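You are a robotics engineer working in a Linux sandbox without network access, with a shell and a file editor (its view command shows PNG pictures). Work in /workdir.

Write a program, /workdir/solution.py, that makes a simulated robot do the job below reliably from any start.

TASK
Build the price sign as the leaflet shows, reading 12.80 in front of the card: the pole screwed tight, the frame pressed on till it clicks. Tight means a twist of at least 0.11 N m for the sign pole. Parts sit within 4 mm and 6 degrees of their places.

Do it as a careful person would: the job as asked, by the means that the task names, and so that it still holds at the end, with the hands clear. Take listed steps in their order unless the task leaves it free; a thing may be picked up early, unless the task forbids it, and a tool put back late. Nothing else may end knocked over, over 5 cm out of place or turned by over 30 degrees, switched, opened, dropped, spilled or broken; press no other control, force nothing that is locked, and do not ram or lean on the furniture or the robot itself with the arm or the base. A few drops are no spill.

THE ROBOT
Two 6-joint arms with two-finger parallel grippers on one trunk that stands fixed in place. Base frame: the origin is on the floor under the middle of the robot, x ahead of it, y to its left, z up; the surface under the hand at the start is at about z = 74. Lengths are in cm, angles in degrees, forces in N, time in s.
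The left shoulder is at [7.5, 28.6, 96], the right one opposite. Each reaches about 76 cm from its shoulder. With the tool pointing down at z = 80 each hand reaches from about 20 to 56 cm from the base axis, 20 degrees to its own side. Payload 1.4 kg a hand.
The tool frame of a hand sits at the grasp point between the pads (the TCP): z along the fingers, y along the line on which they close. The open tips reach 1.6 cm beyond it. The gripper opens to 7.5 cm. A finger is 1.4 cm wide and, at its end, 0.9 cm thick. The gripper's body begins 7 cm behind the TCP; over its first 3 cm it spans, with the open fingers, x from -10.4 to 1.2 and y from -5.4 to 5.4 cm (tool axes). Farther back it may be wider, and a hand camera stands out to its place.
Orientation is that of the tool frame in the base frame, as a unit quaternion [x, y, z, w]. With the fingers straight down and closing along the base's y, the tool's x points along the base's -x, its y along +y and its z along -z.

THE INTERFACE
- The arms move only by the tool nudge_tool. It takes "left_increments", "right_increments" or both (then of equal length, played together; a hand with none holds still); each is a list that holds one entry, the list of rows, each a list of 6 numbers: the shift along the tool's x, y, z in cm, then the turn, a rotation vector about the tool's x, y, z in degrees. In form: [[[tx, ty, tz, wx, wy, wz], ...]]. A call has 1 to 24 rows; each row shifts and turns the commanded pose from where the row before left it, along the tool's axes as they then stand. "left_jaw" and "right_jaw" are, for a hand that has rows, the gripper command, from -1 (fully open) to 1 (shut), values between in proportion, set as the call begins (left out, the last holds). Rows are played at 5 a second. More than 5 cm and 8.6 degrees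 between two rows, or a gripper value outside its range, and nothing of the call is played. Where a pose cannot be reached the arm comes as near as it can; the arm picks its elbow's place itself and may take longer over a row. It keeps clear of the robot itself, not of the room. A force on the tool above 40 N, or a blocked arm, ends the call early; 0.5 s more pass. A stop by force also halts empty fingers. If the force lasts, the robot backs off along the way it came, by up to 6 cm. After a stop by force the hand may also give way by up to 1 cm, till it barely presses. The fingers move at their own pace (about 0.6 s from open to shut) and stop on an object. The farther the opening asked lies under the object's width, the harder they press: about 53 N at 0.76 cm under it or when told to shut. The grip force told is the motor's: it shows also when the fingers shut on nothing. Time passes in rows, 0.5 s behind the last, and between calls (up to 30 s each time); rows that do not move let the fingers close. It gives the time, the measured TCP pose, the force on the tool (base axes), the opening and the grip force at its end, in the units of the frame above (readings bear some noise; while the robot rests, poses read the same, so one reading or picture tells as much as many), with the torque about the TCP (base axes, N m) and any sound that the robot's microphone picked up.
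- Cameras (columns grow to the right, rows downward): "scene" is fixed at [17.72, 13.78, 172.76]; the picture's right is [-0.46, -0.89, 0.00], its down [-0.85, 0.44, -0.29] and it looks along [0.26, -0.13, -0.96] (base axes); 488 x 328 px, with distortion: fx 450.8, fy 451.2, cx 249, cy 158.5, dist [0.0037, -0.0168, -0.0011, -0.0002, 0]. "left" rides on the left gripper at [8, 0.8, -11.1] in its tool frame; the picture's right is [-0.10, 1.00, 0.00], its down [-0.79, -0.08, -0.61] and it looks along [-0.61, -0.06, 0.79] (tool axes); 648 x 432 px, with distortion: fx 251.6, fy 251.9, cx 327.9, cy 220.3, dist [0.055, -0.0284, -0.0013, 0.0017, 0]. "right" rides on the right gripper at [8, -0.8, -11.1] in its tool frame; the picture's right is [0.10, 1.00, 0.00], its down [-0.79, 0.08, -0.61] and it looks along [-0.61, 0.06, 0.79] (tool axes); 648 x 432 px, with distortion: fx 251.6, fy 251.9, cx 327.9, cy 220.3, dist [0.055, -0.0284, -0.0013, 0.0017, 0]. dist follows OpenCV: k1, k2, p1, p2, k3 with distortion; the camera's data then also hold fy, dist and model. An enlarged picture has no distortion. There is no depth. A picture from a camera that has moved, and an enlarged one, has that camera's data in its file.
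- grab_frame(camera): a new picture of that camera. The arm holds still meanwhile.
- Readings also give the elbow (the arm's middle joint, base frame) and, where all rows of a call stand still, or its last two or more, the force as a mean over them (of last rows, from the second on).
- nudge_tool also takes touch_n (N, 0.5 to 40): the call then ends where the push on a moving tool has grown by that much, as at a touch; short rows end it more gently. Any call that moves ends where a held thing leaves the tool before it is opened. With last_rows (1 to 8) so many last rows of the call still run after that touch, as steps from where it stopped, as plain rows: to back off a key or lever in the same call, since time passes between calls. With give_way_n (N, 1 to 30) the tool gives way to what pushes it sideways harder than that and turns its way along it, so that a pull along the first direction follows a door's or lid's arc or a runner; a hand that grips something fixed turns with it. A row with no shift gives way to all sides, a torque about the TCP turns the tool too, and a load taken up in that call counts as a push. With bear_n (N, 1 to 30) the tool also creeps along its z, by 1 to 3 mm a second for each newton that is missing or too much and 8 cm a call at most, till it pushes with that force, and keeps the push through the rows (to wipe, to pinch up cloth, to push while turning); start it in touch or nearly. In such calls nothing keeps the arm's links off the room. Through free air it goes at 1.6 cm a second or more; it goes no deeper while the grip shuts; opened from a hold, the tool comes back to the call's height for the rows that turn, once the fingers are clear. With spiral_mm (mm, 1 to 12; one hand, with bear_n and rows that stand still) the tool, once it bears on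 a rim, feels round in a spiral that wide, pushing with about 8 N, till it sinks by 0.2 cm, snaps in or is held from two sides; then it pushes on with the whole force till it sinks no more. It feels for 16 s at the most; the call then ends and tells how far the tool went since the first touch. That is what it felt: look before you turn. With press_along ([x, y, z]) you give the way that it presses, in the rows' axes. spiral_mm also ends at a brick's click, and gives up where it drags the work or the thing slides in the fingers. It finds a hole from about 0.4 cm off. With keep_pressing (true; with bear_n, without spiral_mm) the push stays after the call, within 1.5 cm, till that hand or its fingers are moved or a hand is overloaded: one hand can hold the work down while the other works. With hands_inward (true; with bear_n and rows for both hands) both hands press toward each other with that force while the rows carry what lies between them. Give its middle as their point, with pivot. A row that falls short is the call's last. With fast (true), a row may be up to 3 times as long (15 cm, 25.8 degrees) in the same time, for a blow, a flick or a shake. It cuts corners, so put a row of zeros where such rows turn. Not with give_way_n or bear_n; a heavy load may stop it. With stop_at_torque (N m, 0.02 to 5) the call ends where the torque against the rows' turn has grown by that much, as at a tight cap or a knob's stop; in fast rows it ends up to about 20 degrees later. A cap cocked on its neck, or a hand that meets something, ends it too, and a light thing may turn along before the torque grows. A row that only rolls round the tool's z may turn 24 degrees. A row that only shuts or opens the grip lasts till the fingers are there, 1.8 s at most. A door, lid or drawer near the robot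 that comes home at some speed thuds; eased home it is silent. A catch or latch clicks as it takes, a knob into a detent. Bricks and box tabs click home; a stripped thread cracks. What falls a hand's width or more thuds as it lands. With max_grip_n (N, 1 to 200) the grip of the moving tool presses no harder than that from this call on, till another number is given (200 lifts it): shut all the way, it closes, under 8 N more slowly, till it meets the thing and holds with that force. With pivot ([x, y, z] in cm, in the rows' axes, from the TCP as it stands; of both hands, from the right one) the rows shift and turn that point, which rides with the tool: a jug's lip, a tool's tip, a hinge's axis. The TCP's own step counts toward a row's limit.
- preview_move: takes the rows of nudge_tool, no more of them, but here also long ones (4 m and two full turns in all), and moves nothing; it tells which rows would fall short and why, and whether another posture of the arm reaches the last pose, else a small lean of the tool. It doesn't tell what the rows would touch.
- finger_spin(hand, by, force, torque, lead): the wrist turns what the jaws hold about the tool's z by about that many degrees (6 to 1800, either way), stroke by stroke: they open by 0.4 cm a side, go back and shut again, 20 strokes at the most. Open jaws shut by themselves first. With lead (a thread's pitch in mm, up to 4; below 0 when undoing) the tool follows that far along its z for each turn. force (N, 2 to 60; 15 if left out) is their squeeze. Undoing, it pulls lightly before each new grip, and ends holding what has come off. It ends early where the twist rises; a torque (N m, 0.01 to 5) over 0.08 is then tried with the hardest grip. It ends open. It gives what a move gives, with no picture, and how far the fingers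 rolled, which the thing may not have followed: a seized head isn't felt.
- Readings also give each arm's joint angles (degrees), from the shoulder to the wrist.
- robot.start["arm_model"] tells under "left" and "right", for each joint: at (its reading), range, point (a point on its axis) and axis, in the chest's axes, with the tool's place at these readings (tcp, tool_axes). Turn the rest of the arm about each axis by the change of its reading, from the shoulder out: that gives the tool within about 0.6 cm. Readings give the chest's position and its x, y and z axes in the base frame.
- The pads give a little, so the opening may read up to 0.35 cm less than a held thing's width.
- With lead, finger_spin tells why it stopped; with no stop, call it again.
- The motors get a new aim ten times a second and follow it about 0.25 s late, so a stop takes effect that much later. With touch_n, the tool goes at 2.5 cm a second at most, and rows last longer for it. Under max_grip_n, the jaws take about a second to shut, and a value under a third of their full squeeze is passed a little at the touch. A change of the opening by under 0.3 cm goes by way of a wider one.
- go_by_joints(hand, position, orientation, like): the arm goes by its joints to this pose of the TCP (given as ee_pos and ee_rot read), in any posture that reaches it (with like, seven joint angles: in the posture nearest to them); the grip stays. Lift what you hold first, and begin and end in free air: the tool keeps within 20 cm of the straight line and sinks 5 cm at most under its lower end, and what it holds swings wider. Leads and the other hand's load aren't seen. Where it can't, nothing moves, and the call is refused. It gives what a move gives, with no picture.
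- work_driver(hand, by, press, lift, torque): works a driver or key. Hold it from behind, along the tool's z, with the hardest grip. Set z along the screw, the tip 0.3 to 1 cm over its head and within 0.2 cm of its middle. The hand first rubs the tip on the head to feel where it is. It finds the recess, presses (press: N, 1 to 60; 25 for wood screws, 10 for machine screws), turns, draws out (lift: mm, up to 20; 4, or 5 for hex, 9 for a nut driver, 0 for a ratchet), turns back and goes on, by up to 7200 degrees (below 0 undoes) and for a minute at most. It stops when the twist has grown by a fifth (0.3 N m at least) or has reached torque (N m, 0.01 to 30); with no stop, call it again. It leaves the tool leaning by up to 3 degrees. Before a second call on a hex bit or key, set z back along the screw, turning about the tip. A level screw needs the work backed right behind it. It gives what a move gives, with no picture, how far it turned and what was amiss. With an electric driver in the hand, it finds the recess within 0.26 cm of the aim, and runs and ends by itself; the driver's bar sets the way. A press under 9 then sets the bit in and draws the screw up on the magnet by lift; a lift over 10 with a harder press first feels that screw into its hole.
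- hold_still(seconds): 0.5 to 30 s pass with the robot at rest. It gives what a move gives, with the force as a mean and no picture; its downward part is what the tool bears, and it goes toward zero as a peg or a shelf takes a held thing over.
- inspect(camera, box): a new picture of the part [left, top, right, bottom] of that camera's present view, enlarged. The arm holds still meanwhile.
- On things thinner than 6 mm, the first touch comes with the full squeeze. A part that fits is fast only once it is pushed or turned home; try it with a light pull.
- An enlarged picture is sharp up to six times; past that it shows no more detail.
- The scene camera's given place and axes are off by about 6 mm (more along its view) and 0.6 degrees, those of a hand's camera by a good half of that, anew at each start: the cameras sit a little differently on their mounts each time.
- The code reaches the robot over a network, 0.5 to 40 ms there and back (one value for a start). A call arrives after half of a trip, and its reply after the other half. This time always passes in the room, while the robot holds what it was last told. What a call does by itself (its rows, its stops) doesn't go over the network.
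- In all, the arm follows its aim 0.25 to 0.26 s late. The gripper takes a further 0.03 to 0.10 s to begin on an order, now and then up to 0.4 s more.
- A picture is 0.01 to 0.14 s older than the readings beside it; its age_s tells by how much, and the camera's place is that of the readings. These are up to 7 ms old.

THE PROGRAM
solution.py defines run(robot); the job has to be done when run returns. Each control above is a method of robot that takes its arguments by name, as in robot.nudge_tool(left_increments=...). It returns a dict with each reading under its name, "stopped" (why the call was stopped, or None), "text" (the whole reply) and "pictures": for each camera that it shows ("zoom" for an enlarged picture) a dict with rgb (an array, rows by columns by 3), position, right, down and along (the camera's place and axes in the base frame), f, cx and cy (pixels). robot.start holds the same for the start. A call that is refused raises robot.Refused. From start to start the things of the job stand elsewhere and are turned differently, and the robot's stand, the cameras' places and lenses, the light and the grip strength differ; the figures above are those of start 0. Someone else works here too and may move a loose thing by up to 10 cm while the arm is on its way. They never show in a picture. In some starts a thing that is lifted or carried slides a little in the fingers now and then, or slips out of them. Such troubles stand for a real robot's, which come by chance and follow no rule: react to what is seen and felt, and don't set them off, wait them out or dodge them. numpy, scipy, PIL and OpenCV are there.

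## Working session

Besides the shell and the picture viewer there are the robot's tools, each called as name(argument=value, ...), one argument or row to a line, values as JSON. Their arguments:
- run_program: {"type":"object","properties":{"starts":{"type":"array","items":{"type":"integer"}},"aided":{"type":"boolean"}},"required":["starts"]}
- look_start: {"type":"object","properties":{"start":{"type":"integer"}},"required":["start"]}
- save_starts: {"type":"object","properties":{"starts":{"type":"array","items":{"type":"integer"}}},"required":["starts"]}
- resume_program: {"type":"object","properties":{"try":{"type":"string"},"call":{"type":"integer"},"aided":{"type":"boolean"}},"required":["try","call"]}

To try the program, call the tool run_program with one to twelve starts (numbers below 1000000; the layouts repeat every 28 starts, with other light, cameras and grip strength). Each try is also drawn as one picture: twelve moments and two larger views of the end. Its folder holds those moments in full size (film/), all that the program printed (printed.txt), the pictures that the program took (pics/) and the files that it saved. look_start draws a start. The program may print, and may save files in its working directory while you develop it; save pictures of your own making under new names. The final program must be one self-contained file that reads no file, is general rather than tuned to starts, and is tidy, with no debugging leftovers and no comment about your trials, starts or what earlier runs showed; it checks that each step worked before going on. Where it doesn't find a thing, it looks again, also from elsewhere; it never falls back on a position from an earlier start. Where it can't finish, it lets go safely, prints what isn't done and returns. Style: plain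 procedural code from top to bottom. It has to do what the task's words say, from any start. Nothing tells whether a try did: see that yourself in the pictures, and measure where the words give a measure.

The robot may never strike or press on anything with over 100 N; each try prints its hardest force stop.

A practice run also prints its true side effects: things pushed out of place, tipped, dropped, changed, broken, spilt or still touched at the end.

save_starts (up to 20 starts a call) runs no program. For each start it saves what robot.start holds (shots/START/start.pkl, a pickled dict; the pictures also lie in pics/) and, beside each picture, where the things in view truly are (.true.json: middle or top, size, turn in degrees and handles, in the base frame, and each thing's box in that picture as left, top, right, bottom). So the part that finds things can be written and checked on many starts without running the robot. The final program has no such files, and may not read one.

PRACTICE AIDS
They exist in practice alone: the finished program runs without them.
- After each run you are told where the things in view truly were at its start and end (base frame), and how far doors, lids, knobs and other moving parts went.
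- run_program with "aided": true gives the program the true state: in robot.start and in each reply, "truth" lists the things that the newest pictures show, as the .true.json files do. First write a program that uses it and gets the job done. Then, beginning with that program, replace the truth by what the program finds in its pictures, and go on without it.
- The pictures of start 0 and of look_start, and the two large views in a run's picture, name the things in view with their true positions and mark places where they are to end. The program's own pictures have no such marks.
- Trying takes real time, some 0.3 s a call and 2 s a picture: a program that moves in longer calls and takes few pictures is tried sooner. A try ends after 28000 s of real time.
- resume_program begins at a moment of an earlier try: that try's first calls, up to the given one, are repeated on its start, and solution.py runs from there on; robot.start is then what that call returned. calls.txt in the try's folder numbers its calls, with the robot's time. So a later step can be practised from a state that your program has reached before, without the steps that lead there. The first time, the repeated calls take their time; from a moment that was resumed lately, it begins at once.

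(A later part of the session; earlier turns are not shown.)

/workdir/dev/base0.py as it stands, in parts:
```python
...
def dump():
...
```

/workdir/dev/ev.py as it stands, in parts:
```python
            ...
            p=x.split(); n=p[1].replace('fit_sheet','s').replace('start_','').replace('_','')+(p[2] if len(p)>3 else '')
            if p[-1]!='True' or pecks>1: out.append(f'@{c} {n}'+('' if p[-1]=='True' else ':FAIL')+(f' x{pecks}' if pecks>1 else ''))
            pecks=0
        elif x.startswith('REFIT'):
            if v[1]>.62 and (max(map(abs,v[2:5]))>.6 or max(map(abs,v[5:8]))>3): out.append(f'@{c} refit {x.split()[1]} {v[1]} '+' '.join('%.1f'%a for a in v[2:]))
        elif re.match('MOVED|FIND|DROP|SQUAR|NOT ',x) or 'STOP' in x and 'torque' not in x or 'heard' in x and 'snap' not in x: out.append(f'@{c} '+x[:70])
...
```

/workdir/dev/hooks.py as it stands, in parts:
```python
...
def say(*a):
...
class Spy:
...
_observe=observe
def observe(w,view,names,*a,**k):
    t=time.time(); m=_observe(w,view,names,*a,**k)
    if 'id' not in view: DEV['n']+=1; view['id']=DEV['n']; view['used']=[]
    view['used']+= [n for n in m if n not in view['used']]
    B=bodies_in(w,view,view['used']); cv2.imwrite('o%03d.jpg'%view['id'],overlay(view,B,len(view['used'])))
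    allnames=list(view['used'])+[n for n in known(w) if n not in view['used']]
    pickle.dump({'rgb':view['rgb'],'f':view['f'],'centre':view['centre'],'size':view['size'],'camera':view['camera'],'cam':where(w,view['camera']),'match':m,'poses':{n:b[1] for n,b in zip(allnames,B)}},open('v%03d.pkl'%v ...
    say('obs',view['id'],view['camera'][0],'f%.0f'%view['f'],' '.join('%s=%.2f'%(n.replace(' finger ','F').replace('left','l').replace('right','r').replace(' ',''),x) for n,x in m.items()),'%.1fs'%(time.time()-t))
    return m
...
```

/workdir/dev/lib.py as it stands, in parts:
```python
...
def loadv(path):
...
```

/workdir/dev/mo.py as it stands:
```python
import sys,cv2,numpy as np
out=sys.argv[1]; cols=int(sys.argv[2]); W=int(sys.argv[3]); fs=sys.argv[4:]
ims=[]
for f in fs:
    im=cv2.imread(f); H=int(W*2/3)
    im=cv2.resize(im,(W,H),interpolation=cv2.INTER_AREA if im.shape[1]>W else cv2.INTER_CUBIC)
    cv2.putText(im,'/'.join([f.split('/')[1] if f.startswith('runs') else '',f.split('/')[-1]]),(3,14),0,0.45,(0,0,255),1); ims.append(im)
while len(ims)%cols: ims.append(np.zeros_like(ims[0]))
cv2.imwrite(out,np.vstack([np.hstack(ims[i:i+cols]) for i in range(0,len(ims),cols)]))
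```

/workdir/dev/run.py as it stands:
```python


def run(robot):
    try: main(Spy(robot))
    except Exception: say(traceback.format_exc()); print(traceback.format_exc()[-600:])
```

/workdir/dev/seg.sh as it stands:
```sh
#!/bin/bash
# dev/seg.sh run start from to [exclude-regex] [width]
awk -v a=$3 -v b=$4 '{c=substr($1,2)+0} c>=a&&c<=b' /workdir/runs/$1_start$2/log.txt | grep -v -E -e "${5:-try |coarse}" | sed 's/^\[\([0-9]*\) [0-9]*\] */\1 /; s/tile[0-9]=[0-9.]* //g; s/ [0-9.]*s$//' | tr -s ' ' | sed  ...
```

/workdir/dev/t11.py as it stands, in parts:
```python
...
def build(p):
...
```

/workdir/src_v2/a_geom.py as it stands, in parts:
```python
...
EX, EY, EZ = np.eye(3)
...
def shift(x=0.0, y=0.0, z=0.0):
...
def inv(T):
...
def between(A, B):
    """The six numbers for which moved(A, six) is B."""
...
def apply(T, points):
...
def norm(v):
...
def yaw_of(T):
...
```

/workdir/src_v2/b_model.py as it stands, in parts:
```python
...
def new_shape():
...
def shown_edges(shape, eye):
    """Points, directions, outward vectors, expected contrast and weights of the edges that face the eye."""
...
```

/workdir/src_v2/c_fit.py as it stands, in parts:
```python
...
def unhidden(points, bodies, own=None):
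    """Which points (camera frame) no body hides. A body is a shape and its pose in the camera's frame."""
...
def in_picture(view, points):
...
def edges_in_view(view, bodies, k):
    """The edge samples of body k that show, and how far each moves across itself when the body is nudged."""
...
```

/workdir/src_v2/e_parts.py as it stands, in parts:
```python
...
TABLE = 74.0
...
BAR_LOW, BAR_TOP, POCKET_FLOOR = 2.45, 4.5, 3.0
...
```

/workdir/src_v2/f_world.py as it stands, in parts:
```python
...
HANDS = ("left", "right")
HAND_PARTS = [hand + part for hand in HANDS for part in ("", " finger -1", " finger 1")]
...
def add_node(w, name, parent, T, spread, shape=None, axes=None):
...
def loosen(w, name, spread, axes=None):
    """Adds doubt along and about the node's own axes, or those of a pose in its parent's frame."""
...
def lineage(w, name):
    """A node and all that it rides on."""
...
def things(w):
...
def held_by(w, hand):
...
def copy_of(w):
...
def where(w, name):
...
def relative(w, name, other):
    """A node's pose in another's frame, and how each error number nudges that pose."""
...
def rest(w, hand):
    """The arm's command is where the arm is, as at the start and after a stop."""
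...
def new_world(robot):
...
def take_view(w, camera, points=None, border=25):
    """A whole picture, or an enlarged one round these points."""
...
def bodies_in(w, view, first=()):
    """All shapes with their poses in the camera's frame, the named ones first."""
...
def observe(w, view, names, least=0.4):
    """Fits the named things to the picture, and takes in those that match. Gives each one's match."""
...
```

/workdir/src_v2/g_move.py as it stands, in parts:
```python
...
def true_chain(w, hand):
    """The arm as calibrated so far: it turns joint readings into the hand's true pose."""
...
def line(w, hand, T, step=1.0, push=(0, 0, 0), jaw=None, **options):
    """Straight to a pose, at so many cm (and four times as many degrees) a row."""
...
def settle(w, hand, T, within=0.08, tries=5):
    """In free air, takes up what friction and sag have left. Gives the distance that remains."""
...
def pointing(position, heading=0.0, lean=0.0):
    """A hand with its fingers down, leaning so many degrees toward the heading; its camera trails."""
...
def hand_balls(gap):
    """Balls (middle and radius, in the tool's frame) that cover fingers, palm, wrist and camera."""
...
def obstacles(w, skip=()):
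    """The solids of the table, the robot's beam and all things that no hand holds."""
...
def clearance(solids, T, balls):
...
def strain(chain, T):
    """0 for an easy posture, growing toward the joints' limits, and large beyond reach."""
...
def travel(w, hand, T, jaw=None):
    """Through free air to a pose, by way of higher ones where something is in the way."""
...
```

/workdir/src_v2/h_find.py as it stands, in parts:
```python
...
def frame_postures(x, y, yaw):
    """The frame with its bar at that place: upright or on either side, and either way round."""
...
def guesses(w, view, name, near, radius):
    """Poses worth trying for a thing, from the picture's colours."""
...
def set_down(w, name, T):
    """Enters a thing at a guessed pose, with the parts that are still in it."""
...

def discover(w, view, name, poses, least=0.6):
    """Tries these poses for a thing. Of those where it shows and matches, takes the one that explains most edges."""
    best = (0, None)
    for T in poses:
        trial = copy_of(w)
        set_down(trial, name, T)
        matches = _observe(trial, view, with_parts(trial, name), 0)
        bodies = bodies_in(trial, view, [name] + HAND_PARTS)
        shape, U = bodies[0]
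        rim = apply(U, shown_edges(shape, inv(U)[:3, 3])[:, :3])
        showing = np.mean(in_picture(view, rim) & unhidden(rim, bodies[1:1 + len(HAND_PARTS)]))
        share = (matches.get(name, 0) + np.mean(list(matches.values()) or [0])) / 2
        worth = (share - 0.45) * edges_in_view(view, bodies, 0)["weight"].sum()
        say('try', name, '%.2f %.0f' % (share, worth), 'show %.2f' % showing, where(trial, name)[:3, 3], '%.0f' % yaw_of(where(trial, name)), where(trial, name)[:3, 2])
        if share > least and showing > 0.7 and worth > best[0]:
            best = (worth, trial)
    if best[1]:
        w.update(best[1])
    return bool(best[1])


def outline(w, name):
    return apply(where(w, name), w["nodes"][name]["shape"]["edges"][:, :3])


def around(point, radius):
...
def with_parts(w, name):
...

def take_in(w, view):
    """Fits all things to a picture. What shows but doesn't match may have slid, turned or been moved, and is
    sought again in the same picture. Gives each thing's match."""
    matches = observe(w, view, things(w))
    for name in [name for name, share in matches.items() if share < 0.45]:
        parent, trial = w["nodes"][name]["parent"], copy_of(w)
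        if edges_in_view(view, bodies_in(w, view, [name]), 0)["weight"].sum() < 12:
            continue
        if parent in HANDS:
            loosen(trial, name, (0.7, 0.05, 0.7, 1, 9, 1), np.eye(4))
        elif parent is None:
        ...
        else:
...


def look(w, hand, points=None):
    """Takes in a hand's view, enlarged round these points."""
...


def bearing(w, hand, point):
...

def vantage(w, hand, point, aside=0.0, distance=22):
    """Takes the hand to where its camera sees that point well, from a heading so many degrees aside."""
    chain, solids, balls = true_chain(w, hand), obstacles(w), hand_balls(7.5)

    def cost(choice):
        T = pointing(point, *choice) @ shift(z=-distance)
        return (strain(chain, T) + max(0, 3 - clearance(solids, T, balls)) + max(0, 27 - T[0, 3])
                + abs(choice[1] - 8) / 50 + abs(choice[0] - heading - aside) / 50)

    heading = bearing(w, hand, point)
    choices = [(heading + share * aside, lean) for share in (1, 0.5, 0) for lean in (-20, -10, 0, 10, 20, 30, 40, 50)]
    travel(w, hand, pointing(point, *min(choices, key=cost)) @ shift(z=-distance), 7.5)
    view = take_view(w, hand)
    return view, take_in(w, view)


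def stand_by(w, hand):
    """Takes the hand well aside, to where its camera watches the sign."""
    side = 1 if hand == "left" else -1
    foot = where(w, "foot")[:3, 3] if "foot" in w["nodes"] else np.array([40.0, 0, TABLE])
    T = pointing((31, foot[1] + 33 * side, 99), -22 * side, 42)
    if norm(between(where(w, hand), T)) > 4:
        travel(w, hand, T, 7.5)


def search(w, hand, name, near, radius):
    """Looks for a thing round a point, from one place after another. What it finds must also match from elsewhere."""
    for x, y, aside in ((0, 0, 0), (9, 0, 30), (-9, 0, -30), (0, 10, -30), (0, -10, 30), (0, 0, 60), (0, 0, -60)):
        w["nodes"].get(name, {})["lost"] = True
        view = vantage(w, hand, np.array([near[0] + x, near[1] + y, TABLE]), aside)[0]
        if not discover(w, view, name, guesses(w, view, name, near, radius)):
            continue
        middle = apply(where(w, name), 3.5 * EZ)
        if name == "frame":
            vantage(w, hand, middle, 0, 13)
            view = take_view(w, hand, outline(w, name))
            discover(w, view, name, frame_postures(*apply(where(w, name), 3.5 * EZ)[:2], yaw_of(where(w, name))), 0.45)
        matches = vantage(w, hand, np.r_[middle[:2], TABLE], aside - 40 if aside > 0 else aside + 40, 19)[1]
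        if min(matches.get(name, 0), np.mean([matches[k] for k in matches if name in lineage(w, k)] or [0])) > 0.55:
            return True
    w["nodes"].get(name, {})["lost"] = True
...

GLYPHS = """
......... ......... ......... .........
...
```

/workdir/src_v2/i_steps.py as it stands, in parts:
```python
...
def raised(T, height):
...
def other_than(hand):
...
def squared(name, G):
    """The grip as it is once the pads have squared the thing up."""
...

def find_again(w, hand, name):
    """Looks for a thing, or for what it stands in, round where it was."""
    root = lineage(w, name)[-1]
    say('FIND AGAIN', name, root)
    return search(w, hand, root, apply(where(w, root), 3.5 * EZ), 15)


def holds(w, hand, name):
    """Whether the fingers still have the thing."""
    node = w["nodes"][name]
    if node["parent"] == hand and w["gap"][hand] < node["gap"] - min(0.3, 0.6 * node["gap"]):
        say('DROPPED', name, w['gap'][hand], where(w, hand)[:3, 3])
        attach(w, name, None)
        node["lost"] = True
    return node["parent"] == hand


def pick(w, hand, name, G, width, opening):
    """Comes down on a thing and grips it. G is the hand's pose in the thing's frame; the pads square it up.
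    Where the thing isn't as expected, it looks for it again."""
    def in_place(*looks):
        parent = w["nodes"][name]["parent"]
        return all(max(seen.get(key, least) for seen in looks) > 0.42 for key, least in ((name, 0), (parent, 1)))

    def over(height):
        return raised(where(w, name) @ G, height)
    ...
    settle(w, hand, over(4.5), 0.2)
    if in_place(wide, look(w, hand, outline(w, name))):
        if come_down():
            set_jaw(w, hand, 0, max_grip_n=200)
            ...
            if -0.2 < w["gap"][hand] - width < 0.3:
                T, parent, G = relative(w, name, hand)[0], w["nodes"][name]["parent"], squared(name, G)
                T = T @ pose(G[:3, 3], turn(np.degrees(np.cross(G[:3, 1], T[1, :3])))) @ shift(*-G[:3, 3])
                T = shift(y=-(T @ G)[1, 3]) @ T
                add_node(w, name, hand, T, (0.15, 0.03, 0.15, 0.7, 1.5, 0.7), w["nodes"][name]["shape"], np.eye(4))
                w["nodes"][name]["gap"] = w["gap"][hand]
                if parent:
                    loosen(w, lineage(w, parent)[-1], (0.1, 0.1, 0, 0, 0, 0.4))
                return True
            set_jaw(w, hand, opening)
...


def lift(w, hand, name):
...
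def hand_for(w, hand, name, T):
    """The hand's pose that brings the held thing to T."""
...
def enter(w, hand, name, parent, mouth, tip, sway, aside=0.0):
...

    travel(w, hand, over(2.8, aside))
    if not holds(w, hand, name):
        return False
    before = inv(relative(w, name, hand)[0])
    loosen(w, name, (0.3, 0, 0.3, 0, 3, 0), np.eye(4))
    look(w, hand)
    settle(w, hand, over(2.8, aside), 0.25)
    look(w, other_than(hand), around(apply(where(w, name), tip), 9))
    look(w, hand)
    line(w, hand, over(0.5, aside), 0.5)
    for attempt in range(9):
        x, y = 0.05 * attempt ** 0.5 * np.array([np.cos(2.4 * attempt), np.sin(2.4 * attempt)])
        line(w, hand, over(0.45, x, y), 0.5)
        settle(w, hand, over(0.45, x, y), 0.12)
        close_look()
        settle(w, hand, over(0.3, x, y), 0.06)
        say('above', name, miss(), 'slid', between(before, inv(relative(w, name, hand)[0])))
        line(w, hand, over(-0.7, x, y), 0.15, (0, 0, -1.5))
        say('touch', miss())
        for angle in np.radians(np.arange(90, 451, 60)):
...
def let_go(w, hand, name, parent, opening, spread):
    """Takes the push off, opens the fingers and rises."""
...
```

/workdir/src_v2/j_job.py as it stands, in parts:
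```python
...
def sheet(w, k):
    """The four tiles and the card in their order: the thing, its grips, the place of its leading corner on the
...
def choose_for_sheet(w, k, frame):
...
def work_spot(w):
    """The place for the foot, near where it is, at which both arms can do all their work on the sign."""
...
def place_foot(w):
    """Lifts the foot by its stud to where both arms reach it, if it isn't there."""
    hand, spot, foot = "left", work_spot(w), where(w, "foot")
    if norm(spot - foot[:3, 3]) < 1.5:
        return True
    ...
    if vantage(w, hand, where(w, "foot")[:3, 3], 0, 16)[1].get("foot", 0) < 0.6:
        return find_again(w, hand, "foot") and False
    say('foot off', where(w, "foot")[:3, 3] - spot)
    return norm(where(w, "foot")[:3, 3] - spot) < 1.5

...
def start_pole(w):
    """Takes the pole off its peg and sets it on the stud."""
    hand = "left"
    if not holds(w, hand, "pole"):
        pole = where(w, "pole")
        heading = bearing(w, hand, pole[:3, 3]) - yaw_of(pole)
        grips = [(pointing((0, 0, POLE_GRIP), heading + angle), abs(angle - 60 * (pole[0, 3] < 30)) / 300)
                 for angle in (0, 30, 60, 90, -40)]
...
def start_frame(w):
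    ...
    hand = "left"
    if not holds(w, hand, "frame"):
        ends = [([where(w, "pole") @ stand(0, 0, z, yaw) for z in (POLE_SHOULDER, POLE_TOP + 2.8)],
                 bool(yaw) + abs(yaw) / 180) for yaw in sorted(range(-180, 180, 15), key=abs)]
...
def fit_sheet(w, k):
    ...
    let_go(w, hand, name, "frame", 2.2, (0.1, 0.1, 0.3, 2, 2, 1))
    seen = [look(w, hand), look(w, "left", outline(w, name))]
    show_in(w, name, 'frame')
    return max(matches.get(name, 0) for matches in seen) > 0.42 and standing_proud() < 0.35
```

```bash
cd /workdir; python3 - <<'E'
import re
p='src/h_find.py'; s=open(p).read()
a=s.index('def discover('); b=s.index('def outline(')
s=s[:a]+'''def family_match(w, name, matches):
    """How well a thing and the parts in it match."""
    shares = [share for other, share in matches.items() if name in lineage(w, other)]
    return (matches.get(name, 0) + np.mean(shares or [0])) / 2


def discover(w, view, name, poses, least=0.6):
    """Tries these poses for a thing. Of those where it shows and matches, takes the one that explains most edges."""
    best = (0, None)
    for T in poses:
        trial = copy_of(w)
        set_down(trial, name, T)
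        share = family_match(trial, name, _observe(trial, view, with_parts(trial, name), 0))
        bodies = bodies_in(trial, view, [name] + HAND_PARTS)
        shape, U = bodies[0]
        rim = apply(U, shown_edges(shape, inv(U)[:3, 3])[:, :3])
        showing = np.mean(in_picture(view, rim) & unhidden(rim, bodies[1:1 + len(HAND_PARTS)]))
        worth = (share - 0.45) * edges_in_view(view, bodies, 0)["weight"].sum()
        say('try', name, '%.2f %.0f' % (share, worth), 'show %.2f' % showing, where(trial, name)[:3, 3], '%.0f' % yaw_of(where(trial, name)), where(trial, name)[:3, 2])
        if share > least and showing > 0.7 and worth > best[0]:
            best = (worth, trial)
    if best[1]:
        w.update(best[1])
    return bool(best[1])


'''+s[b:]
a=s.index('def take_in('); b=s.index('def look(')
s=s[:a]+'''def middle_of(w, name):
    return apply(where(w, name), 3.5 * EZ)


def take_in(w, view):
    """Fits all things to a picture. What shows but doesn't match well may have slid, turned or been moved, and is
    sought again in the same picture. Gives each thing's match."""
    before = copy_of(w)
    matches = observe(w, view, things(w))
    for name in sorted(matches, key=matches.get):
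        parent, share, doubting = w["nodes"][name]["parent"], matches.get(name, 1), copy_of(before)
        if parent in HANDS and share < 0.78:
            loosen(doubting, name, (0.8, 0.05, 0.8, 1, 9, 1), np.eye(4))
        elif (name, parent) == ("frame", "pole") and share < 0.68:
            loosen(doubting, name, (0, 0, 0.3, 0, 0, 7))
        elif parent is None and share < 0.6:
            loosen(doubting, name, (0.5, 0.5, 0, 0, 0, 0 if name == "foot" else 3), shift(*where(w, name)[:3, 3]))
        else:
            continue
        if edges_in_view(view, bodies_in(w, view, [name]), 0)["weight"].sum() < 12:
            continue
        trial = copy_of(doubting)
        again = _observe(trial, view, things(trial))
        say('REFIT', name, '%.2f %.2f' % (share, again.get(name, 0)), between(where(w, name), where(trial, name)))
        if again.get(name, 0) > max(0.62, share + 0.09):
            w.update(trial)
            before, matches = doubting, again
        elif parent is None and name != "frame" and share < 0.5 and view["f"] < 300:
            trial = copy_of(before)
            if discover(trial, view, name, guesses(w, view, name, middle_of(w, name), 12), 0.68):
                say('MOVED', name, between(where(w, name), where(trial, name)))
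                w.update(trial)
                before, matches = copy_of(w), observe(w, view, things(w))
    return matches


'''+s[b:]
a=s.index('def vantage('); b=s.index('GLYPHS =')
s=s[:a]+'''def vantage(w, hand, point, aside=0.0, distance=22):
    """Takes the hand to where its camera sees that point well, from a heading so many degrees aside."""
    chain, solids, balls = true_chain(w, hand), obstacles(w), hand_balls(7.5)

    def cost(choice):
        T = pointing(point, *choice) @ shift(z=-distance)
        return (strain(chain, T) + max(0, 3 - clearance(solids, T, balls)) + max(0, 27 - T[0, 3])
                + abs(choice[1] - 8) / 50 + abs(choice[0] - heading - aside) / 50)

    heading = bearing(w, hand, point)
    choices = [(heading + share * aside, lean) for share in (1, 0.5, 0) for lean in (-20, -10, 0, 10, 20, 30, 40, 50)]
    travel(w, hand, pointing(point, *min(choices, key=cost)) @ shift(z=-distance), 7.5)
    view = take_view(w, hand)
    return view, take_in(w, view)


def stand_by(w, hand):
    """Takes the hand well aside, to where its camera watches the sign."""
    side = 1 if hand == "left" else -1
    foot = where(w, "foot")[:3, 3] if "foot" in w["nodes"] else np.array([40.0, 0, TABLE])
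    T = pointing((31, foot[1] + 33 * side, 99), -22 * side, 42)
    if norm(between(where(w, hand), T)) > 4:
        travel(w, hand, T, None if held_by(w, hand) else 7.5)


def examine_frame(w, hand):
    """Settles where the frame is along its bar, whose pockets repeat, and which way round it is."""
    view = vantage(w, hand, middle_of(w, "frame"), 0, 17)[0]
    discover(w, view, "frame", [where(w, "frame") @ shift(x) for x in (0, -2, 2, -4, 4)], 0.45)
    vantage(w, hand, middle_of(w, "frame"), 0, 13)
    view = take_view(w, hand, outline(w, "frame"))
    discover(w, view, "frame", frame_postures(*middle_of(w, "frame")[:2], yaw_of(where(w, "frame"))), 0.45)


def search(w, hand, name, near, radius):
    """Looks for a thing round a point, from one place after another. What it finds must also match from elsewhere."""
    last = [where(w, name)] if name in w["nodes"] and name != "frame" else []
    for x, y, aside in ((0, 0, 0), (-8, 0, -30), (8, 0, 30), (0, 10, -30), (0, -10, 30), (0, 0, 60), (0, 0, -60)):
        w["nodes"].get(name, {})["lost"] = True
        view = vantage(w, hand, np.array([near[0] + x, near[1] + y, TABLE]), aside)[0]
        if not discover(w, view, name, last + guesses(w, view, name, near, radius)):
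            continue
        if name == "frame":
            examine_frame(w, hand)
        matches = vantage(w, hand, np.r_[middle_of(w, name)[:2], TABLE], aside - 40 if aside > 0 else aside + 40, 19)[1]
        if family_match(w, name, matches) > 0.6:
            return True
    w["nodes"].get(name, {})["lost"] = True
    return False


'''+s[b:]
open(p,'w').write(s)
E
grep -E "try frame|obs .* frame" runs/026_start35/log.txt | head -30 | cut -c1-140
```

```text
[9 10] try frame 0.67 56 show 1.00 [54.39 16.75 74.72] -11 [0.01 0.01 1.  ]
[9 10] try frame 0.53 19 show 1.00 [54.89 16.69 74.98] 169 [0.02 0.02 1.  ]
[9 10] try frame 0.47 2 show 1.00 [54.95 20.12 76.03] -13 [-0.23 -0.97 -0.11]
[9 10] try frame 0.64 48 show 1.00 [52.89 13.3  76.43] 168 [ 0.2   0.98 -0.07]
[9 10] try frame 0.57 32 show 1.00 [54.06 13.01 75.21] -11 [0.19 0.98 0.05]
[9 10] try frame 0.43 -4 show 1.00 [54.46 20.17 76.07] 166 [-0.24 -0.96 -0.1 ]
[11 12] obs 6 l f252 foot=0.84 frame=0.66 0.3s
[12 12] try frame 0.62 76 show 1.00 [54.39 16.72 75.44] -11 [0.04 0.04 1.  ]
[12 12] try frame 0.44 -7 show 1.00 [54.09 16.82 75.64] 169 [0.01 0.04 1.  ]
[12 12] try frame 0.61 37 show 0.97 [54.63 20.18 75.91] -12 [-0.21 -0.97 -0.15]
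[12 12] try frame 0.58 56 show 0.93 [52.53 13.35 74.99] 169 [0.19 0.98 0.04]
[12 12] try frame 0.52 35 show 0.98 [53.38 13.42 74.4 ] -11 [0.2  0.96 0.18]
[12 12] try frame 0.54 26 show 0.93 [53.33 20.47 76.22] 169 [-0.18 -0.97 -0.14]
[14 16] obs 7 l f252 foot=0.66 frame=0.60 0.4s
[16 18] obs 8 l f252 foot=0.86 frame=0.61 0.1s
[18 21] obs 9 l f252 foot=0.82 frame=0.59 board=0.77 pole=0.81 0.4s
[21 26] obs 10 r f252 frame=0.55 board=0.85 pole=0.73 1.3s
[23 29] obs 11 r f252 foot=0.83 frame=0.54 board=0.80 pole=0.61 0.8s
[25 31] obs 12 r f252 foot=0.92 frame=0.19 board=0.89 pole=0.75 rack=0.69 tile0=0.84 tile1=0.94 tile2=0.95 tile3=0.97 tile4=0.68 tile5=0.79 
[27 34] obs 13 r f252 foot=0.85 frame=0.49 board=0.77 rack=0.71 tile0=0.79 tile4=0.83 tile5=0.91 tile6=0.84 0.8s
[29 37] obs 14 r f252 foot=0.83 frame=0.60 board=0.84 pole=0.67 rack=0.72 tile0=0.72 tile1=0.77 tile4=0.83 tile5=0.93 easel=0.87 card=0.77 0
[35 58] obs 17 l f252 foot=0.72 frame=0.31 board=0.81 rack=0.88 tile0=0.82 tile1=0.70 tile2=0.54 tile3=0.61 tile4=0.48 tile5=0.47 tile6=0.53
[51 79] obs 20 l f252 foot=0.82 frame=0.54 board=0.74 pole=0.81 rack=0.92 tile3=0.55 tile4=0.53 easel=0.88 card=0.65 0.6s
[55 83] obs 21 l f252 foot=0.84 frame=0.74 board=0.80 pole=0.77 rack=0.90 tile0=0.79 tile1=0.71 tile2=0.56 tile3=0.47 tile4=0.46 tile5=0.55 
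[58 85] obs 22 l f1044 foot=0.67 frame=0.05 board=0.74 pole=0.68 0.2s
[64 90] obs 23 l f252 foot=0.85 frame=0.70 board=0.83 pole=0.64 rack=0.90 tile0=0.78 tile1=0.69 tile2=0.53 tile4=0.47 tile5=0.53 tile6=0.57 
[71 97] obs 24 l f252 foot=0.85 frame=0.25 board=0.82 pole=0.66 rack=0.89 tile0=0.77 tile1=0.69 tile2=0.59 tile3=0.45 tile4=0.46 tile5=0.51 
[73 102] obs 25 l f252 foot=0.82 frame=0.71 board=0.85 pole=0.64 rack=0.88 easel=0.87 card=0.85 0.3s
[75 103] obs 26 r f812 foot=0.73 frame=0.54 board=0.83 pole=0.76 0.3s
[76 103] obs 27 l f252 foot=0.81 frame=0.73 board=0.87 pole=0.66 rack=0.87 easel=0.85 card=0.88 0.2s
```

```bash
cd /workdir; cat > dev/t36.py <<'E'
import sys; sys.path.insert(0,'/workdir/dev')
import lib; from lib import *
lib.say=lambda *a: print(*a); lib._observe=lib.observe
class R: pass
r=R(); r.start=pickle.load(open('/workdir/shots/7/start.pkl','rb'))
for n in (6,7,8):
    v=loadv('/workdir/runs/026_start35/v%03d.pkl'%n); w=new_world(r)
    for h in HAND_PARTS: w['nodes'][h]['shape']=new_shape()
    add_node(w,'cam',None,v['cam'],(0.3,)*6); v['camera']='cam'
    T=v['cam']@v['poses']['frame']; set_down(w,'frame',T)
    print(n); discover(w,v,'frame',[T@shift(x) for x in (0,-2,2,-4,4)],.45)
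E
python3 dev/t36.py
```

```text
6
try frame 0.70 75 show 1.00 [54.47 16.77 75.37] -11 [0.02 0.03 1.  ]
try frame 0.84 117 show 0.88 [50.87 17.52 75.42] -11 [0.01 0.02 1.  ]
try frame 0.69 74 show 1.00 [54.71 16.72 75.34] -11 [0.02 0.03 1.  ]
try frame 0.84 117 show 0.88 [50.64 17.57 75.43] -11 [0.01 0.02 1.  ]
try frame 0.54 21 show 1.00 [58.28 16.02 75.02] -11 [0.04 0.02 1.  ]
7
try frame 0.63 52 show 1.00 [54.44 16.87 75.2 ] -10 [0.03 0.02 1.  ]
try frame 0.84 148 show 1.00 [50.87 17.49 75.41] -11 [0.01 0.02 1.  ]
try frame 0.49 10 show 1.00 [57.68 16.15 75.3 ] -11 [0.03 0.02 1.  ]
try frame 0.84 147 show 1.00 [50.64 17.54 75.41] -11 [0.01 0.01 1.  ]
try frame 0.48 6 show 1.00 [59.84 15.83 75.02] -11 [0.03 0.02 1.  ]
8
try frame 0.62 27 show 1.00 [54.41 16.77 75.25] -12 [0.03 0.03 1.  ]
try frame 0.79 71 show 1.00 [50.77 17.53 75.44] -12 [0.02 0.03 1.  ]
try frame 0.63 28 show 1.00 [54.89 16.64 75.01] -12 [0.03 0.03 1.  ]
try frame 0.79 71 show 1.00 [50.5  17.6  75.49] -12 [0.02 0.03 1.  ]
try frame 0.47 3 show 1.00 [58.28 15.95 75.11] -12 [0.03 0.04 1.  ]
```

```bash
cd /workdir; python3 - <<'E'
p='src/h_find.py'; s=open(p).read()
s=s.replace('''    shares = [share for other, share in matches.items() if name in lineage(w, other)]
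    return (matches.get(name, 0) + np.mean(shares or [0])) / 2
''','''    mean = np.mean([share for other, share in matches.items() if name in lineage(w, other)] or [0])
    return (matches.get(name, mean) + mean) / 2
''')
a=s.index('def examine_frame('); b=s.index('def search(')
s=s[:a]+'''def examine_frame(w, hand):
    """Settles where the frame is along its bar, whose pockets repeat, and which way round it is."""
    for distance, shifts in ((17, (0, -3.9, 3.9)), (13, (0,))):
        view = vantage(w, hand, middle_of(w, "frame"), 0, distance)[0]
        if len(shifts) == 1:
            view = take_view(w, hand, outline(w, "frame"))
        T = where(w, "frame")
        discover(w, view, "frame", [U for x in shifts for U in frame_postures(*apply(T, (x, 0, 3.5))[:2], yaw_of(T))], 0.45)


'''+s[b:]
open(p,'w').write(s)

p='src/i_steps.py'; s=open(p).read()
a=s.index('def find_again('); b=s.index('def holds(')
s=s[:a]+'''def find_again(w, hand, name):
    """Looks for a thing, or for what it stands in, round where it was."""
    root = lineage(w, name)[-1]
    say('FIND AGAIN', name, root)
    stand_by(w, other_than(hand))
    found = root in ("foot", "frame", "board", "rack", "easel") and search(w, hand, root, middle_of(w, root), 15)
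    w["nodes"][root]["confirmed"] = found
    return found


def located(w, hand, name):
    return name in things(w) or find_again(w, hand, name)


def in_place(w, name, looks):
    """Whether a thing, and what it stands in, show where they are thought to be."""
    root = lineage(w, name)[-1]
    say('in place', name, ['%.2f %.2f' % (seen.get(name, 0), family_match(w, root, seen)) for seen in looks])
    return (max(seen.get(name, 0) for seen in looks) > 0.42 and
            max(family_match(w, root, seen) for seen in looks) > (0.45 if w["nodes"][root].get("confirmed") else 0.62))


'''+s[b:]
s=s.replace('''    def in_place(*looks):
        parent = w["nodes"][name]["parent"]
        return all(max(seen.get(key, least) for seen in looks) > 0.42 for key, least in ((name, 0), (parent, 1)))

''','')
s=s.replace('''    if in_place(wide, look(w, hand, outline(w, name))):
''','''    if in_place(w, name, [wide, look(w, hand, outline(w, name))]):
''')
s=s.replace('''                T, parent, G = relative(w, name, hand)[0], w["nodes"][name]["parent"], squared(name, G)
''','''                T, home, G = relative(w, name, hand)[0], w["nodes"][name], squared(name, G)
''')
s=s.replace('''                add_node(w, name, hand, T, (0.15, 0.03, 0.15, 0.7, 1.5, 0.7), w["nodes"][name]["shape"], np.eye(4))
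                w["nodes"][name]["gap"] = w["gap"][hand]
                if parent:
                    loosen(w, lineage(w, parent)[-1], (0.1, 0.1, 0, 0, 0, 0.4))
''','''                add_node(w, name, hand, T, (0.15, 0.03, 0.15, 0.7, 1.5, 0.7), home["shape"], np.eye(4))
                w["nodes"][name].update(gap=w["gap"][hand], home=home)
                if home["parent"]:
                    loosen(w, lineage(w, home["parent"])[-1], (0.1, 0.1, 0, 0, 0, 0.4))
''')
a=s.index('    travel(w, hand, over(2.8, aside))\n'); b=s.index('    line(w, hand, over(0.5, aside), 0.5)')
s=s[:a]+'''    before = inv(relative(w, name, hand)[0])
    for _ in range(3):
        goal = over(2.8, aside)
        travel(w, hand, goal)
        if not holds(w, hand, name):
            return False
        loosen(w, name, (0.3, 0, 0.3, 0, 3, 0), np.eye(4))
        looks = [look(w, hand), look(w, other_than(hand))]
        if norm(between(goal, over(2.8, aside))[:3]) < 2:
            break
    settle(w, hand, over(2.8, aside), 0.25)
    looks += [look(w, other_than(hand), around(apply(where(w, name), tip), 9)), look(w, hand)]
    if not in_place(w, parent, looks):
        find_again(w, other_than(hand), parent)
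        return False
'''+s[b:]
s+='''

def put_back(w, hand):
    """Sets what the hand still holds down where it came from."""
    for name in [name for name in held_by(w, hand) if holds(w, hand, name)]:
        home = w["nodes"][name]["home"]

        def over(height):
            return hand_for(w, hand, name, raised(where(w, home["parent"]) @ home["pose"], height))

        line(w, hand, raised(where(w, hand), 3), 0.4)
        travel(w, hand, over(3.5))
        look(w, hand)
        settle(w, hand, over(2))
        line(w, hand, over(0), 0.3, (0, 0, -1))
        let_go(w, hand, name, home["parent"], w["gap"][hand] + 2, (0.1, 0.1, 0.3, 2, 2, 2))
'''
open(p,'w').write(s)

p='src/j_job.py'; s=open(p).read()
s=s.replace('''    hand, spot, foot = "left", work_spot(w), where(w, "foot")
    if norm''','''    hand = "left"
    if not located(w, hand, "foot"):
        return False
    spot, foot = work_spot(w), where(w, "foot")
    if norm''')
s=s.replace('''        return find_again(w, hand, "foot") and False
''','''        find_again(w, hand, "foot")
        return False
''')
s=s.replace('''    if not holds(w, hand, "pole"):
        pole = where(w, "pole")
''','''    if not located(w, "right", "foot"):
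        return False
    if not holds(w, hand, "pole"):
        if not located(w, hand, "pole"):
            return False
        pole = where(w, "pole")
''')
s=s.replace('''    if not holds(w, hand, "frame"):
        ends = [(''','''    if not located(w, "right", "foot"):
        return False
    if not holds(w, hand, "frame"):
        if not located(w, hand, "frame"):
            return False
        ends = [(''')
s=s.replace('''    if not holds(w, hand, name):
        if not (pick(w, hand, name, choose_for_sheet(w, k, where(w, "frame"))[1], size[1], 2.6) and lift(w, hand, name)):
            return False
''','''    if not located(w, "left", "foot"):
        return False
    if not holds(w, hand, name):
        if not (located(w, hand, name) and pick(w, hand, name, choose_for_sheet(w, k, where(w, "frame"))[1], size[1], 2.6)
                and lift(w, hand, name)):
            return False
    stand_by(w, "left")
''')
open(p,'w').write(s)
E
dev/seg.sh 026 38 290 330 'try |coarse|obs' 110
```

```text
290 touch [-. .02 -.08]
299 seen [-.01 .24 .]
305 above tile 3 [. -.07 .27] slid [.03 . .08 .22 -.59 -.07]
306 touch [.11 -.02 -.54]
308 seen [.09 -.05 -.52]
311 in frame tile 3 [-2.63 -.83 2.99] [-.45 .03 .34]
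316 in frame tile 3 [-2.68 -.74 3.37] [-.81 1.34 .1]
316 STEP fit_sheet 1 False
316 pick tile 3 [. . 5.2] [-.5 . -.87]
321 down tile 3 2.5 [-.09 -.05 -.1 -.42 -.07 -.03]
322 down tile 3 0 [-.05 -.06 .35 .34 -.5 -.15]
327 gap tile 3 .46
```

```bash
cd /workdir; dev/seg.sh 026 38 305 375 'try |coarse' 130; python3 dev/mo.py /tmp/a.png 2 640 $(for n in $(awk '{c=substr($1,2)+0} c>=315&&c<=316' runs/026_start38/log.txt | grep obs | awk '{print $4}'); do printf "runs/026_start38/o%03d.jpg " $n; done)
```

```text
305 above tile 3 [. -.07 .27] slid [.03 . .08 .22 -.59 -.07]
306 touch [.11 -.02 -.54]
307 obs 81 l f1003 frame=.80 pole=.50 rack=.77 easel=.88
308 obs 82 r f934 frame=.74 board=.77
308 seen [.09 -.05 -.52]
311 in frame tile 3 [-2.63 -.83 2.99] [-.45 .03 .34]
315 obs 83 r f252 foot=.86 frame=.81 board=.81
316 obs 84 l f1304 frame=.79 rack=.79 easel=.92 card=.85
316 in frame tile 3 [-2.68 -.74 3.37] [-.81 1.34 .1]
316 STEP fit_sheet 1 False
316 pick tile 3 [. . 5.2] [-.5 . -.87]
318 obs 85 r f252 frame=.81 board=.81
320 obs 86 r f763 frame=.72 board=.76
321 down tile 3 2.5 [-.09 -.05 -.1 -.42 -.07 -.03]
322 down tile 3 0 [-.05 -.06 .35 .34 -.5 -.15]
325 obs 87 r f252 foot=.77 frame=.80 board=.81
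327 gap tile 3 .46
329 obs 88 r f252 frame=.83 board=.82
331 obs 89 r f252 frame=.82 board=.80
333 obs 90 l f613 frame=.76 pole=.55 rack=.77 easel=.94
334 obs 91 r f252 frame=.80 board=.80
342 obs 92 l f994 frame=.79 pole=.59 rack=.76 easel=.89 card=.87
343 obs 93 r f866 frame=.77 board=.83
348 above tile 3 [.1 -.02 .13] slid [.21 -. .17 .2 1.13 -.26]
349 touch [.03 -.12 -.61]
350 obs 94 l f1002 frame=.79 pole=.53 rack=.78 easel=.90
351 obs 95 r f871 frame=.77 board=.84
351 seen [.06 -.01 -.59]
354 in frame tile 3 [-2.61 -.76 2.98] [-.35 .03 -.12]
358 obs 96 r f252 frame=.82 board=.81
359 obs 97 l f1282 frame=.78 rack=.79 easel=.91 card=.86
359 in frame tile 3 [-2.68 -.74 3.04] [-.45 .22 -.42]
359 STEP fit_sheet 1 True
359 pick tile 0 [. . 5.2] [-.6 . -.8]
362 obs 98 r f252 foot=.86 frame=.94 board=.84 pole=.63 rack=.79 easel=.80
365 obs 99 r f714 foot=.72 rack=.82
366 down tile 0 2.5 [.26 -.1 .09 -.1 .03 -.25]
367 down tile 0 0 [.18 -.06 .02 -.11 .01 -.26]
370 obs 100 r f252 foot=.87 board=.83 pole=.59 rack=.78
373 gap tile 0 .51
375 obs 101 r f252 foot=.87 frame=.85 board=.86 pole=.72 rack=.78 easel=.80
```

View /tmp/a.png

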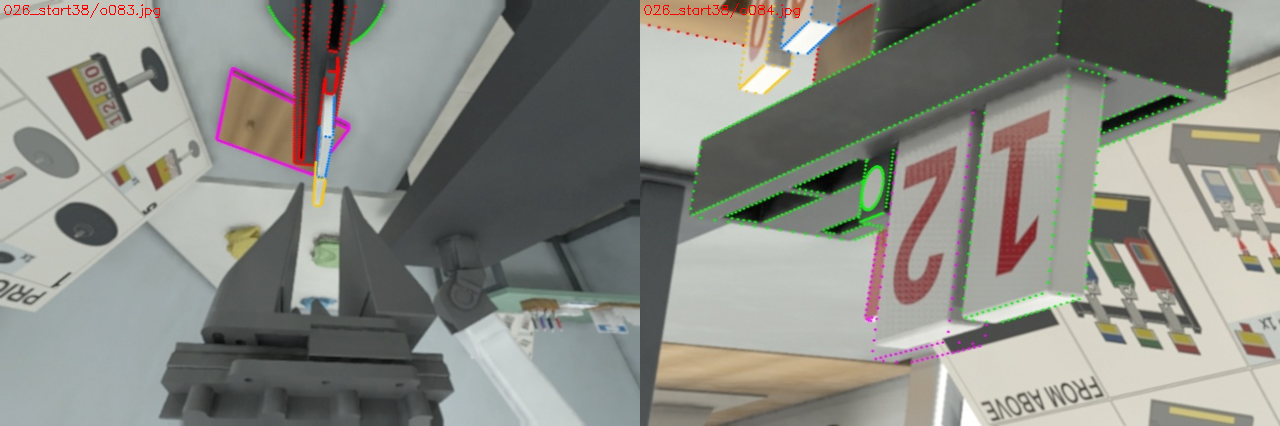

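```bash
cd /workdir; python3 - <<'E'
p='src/j_job.py'; s=open(p).read()
s=s.replace('''    seen = [look(w, hand), look(w, "left", outline(w, name))]
''','''    seen = [look(w, "left", outline(w, name)), look(w, hand)]
''')
open(p,'w').write(s)
open('src/k_run.py','w').write('''

def check_sign(w):
    """With the hands clear, sees that the frame faces the robot and that every sheet stands in its place."""
    for hand in HANDS:
        stand_by(w, hand)
    looks = []
    for hand in HANDS:
        looks += [look(w, hand), look(w, hand, around(apply(where(w, "frame"), 7 * EZ), 9))]
    for k in range(5):
        name, _, place = sheet(w, k)[:3]
        off = relative(w, name, "frame")[0][:3, 3] - (*place[:2], POCKET_FLOOR)
        say('CHECK', name, off, max(seen.get(name, 0) for seen in looks))
        if norm(off) > 0.4 or not in_place(w, name, looks):
            return False
    say('CHECK yaw', yaw_of(where(w, "frame")))
    return abs(yaw_of(where(w, "frame")) + 90) < 6


def attempt(w, step, *arguments):
    """Runs a step. After a refused call the arms start again from where they are."""
    try:
        done = step(w, *arguments)
    except w["robot"].Refused as refusal:
        print("Refused:", refusal)
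        done = False
        for hand in HANDS:
            rest(w, hand)
    say('STEP', step.__name__, *arguments, done)
    return done


def run(robot):
    w = new_world(robot)
    steps = [("parts found", survey), ("foot placed", place_foot), ("pole on the stud", start_pole),
             ("pole screwed tight", screw_pole), ("frame on the pin", start_frame), ("frame pressed home", press_frame),
             ("tile 1", fit_sheet, 0), ("tile 2", fit_sheet, 1), ("tile 8", fit_sheet, 2), ("tile 0", fit_sheet, 3),
             ("card", fit_sheet, 4), ("final check", check_sign)]
    while steps and any(attempt(w, *steps[0][1:]) for _ in range(4)):
        steps.pop(0)
    for hand in HANDS:
        attempt(w, put_back, hand)
        attempt(w, stand_by, hand)
    print("Not done: " + ", ".join(step[0] for step in steps) if steps else "The sign is built.")
''')
open('dev/run.py','w').write('''
_run=run
def run(robot):
    try: _run(Spy(robot))
    except Exception: say(traceback.format_exc()); print(traceback.format_exc()[-600:])
''')
s=open('dev/ev.py').read()
s=s.replace("            if p[-1]!='True' or","            if p[-1]=='None': continue\n            if p[-1]!='True' or")
s=s.replace("if v[1]>.62 and (","if v[1]>max(.62,v[0]+.09) and (").replace(">.6 or max(map(abs,v[5:8]))>3",">.35 or max(map(abs,v[5:8]))>3")
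open('dev/ev.py','w').write(s)
s=open('dev/hooks.py').read()
s=s.replace("    pickle.dump({'rgb'","    if view['id']%1==0: pickle.dump({'rgb'")
open('dev/hooks.py','w').write(s)
E
dev/build.sh dev/hooks.py dev/run.py
```

```text
1696 solution.py
```

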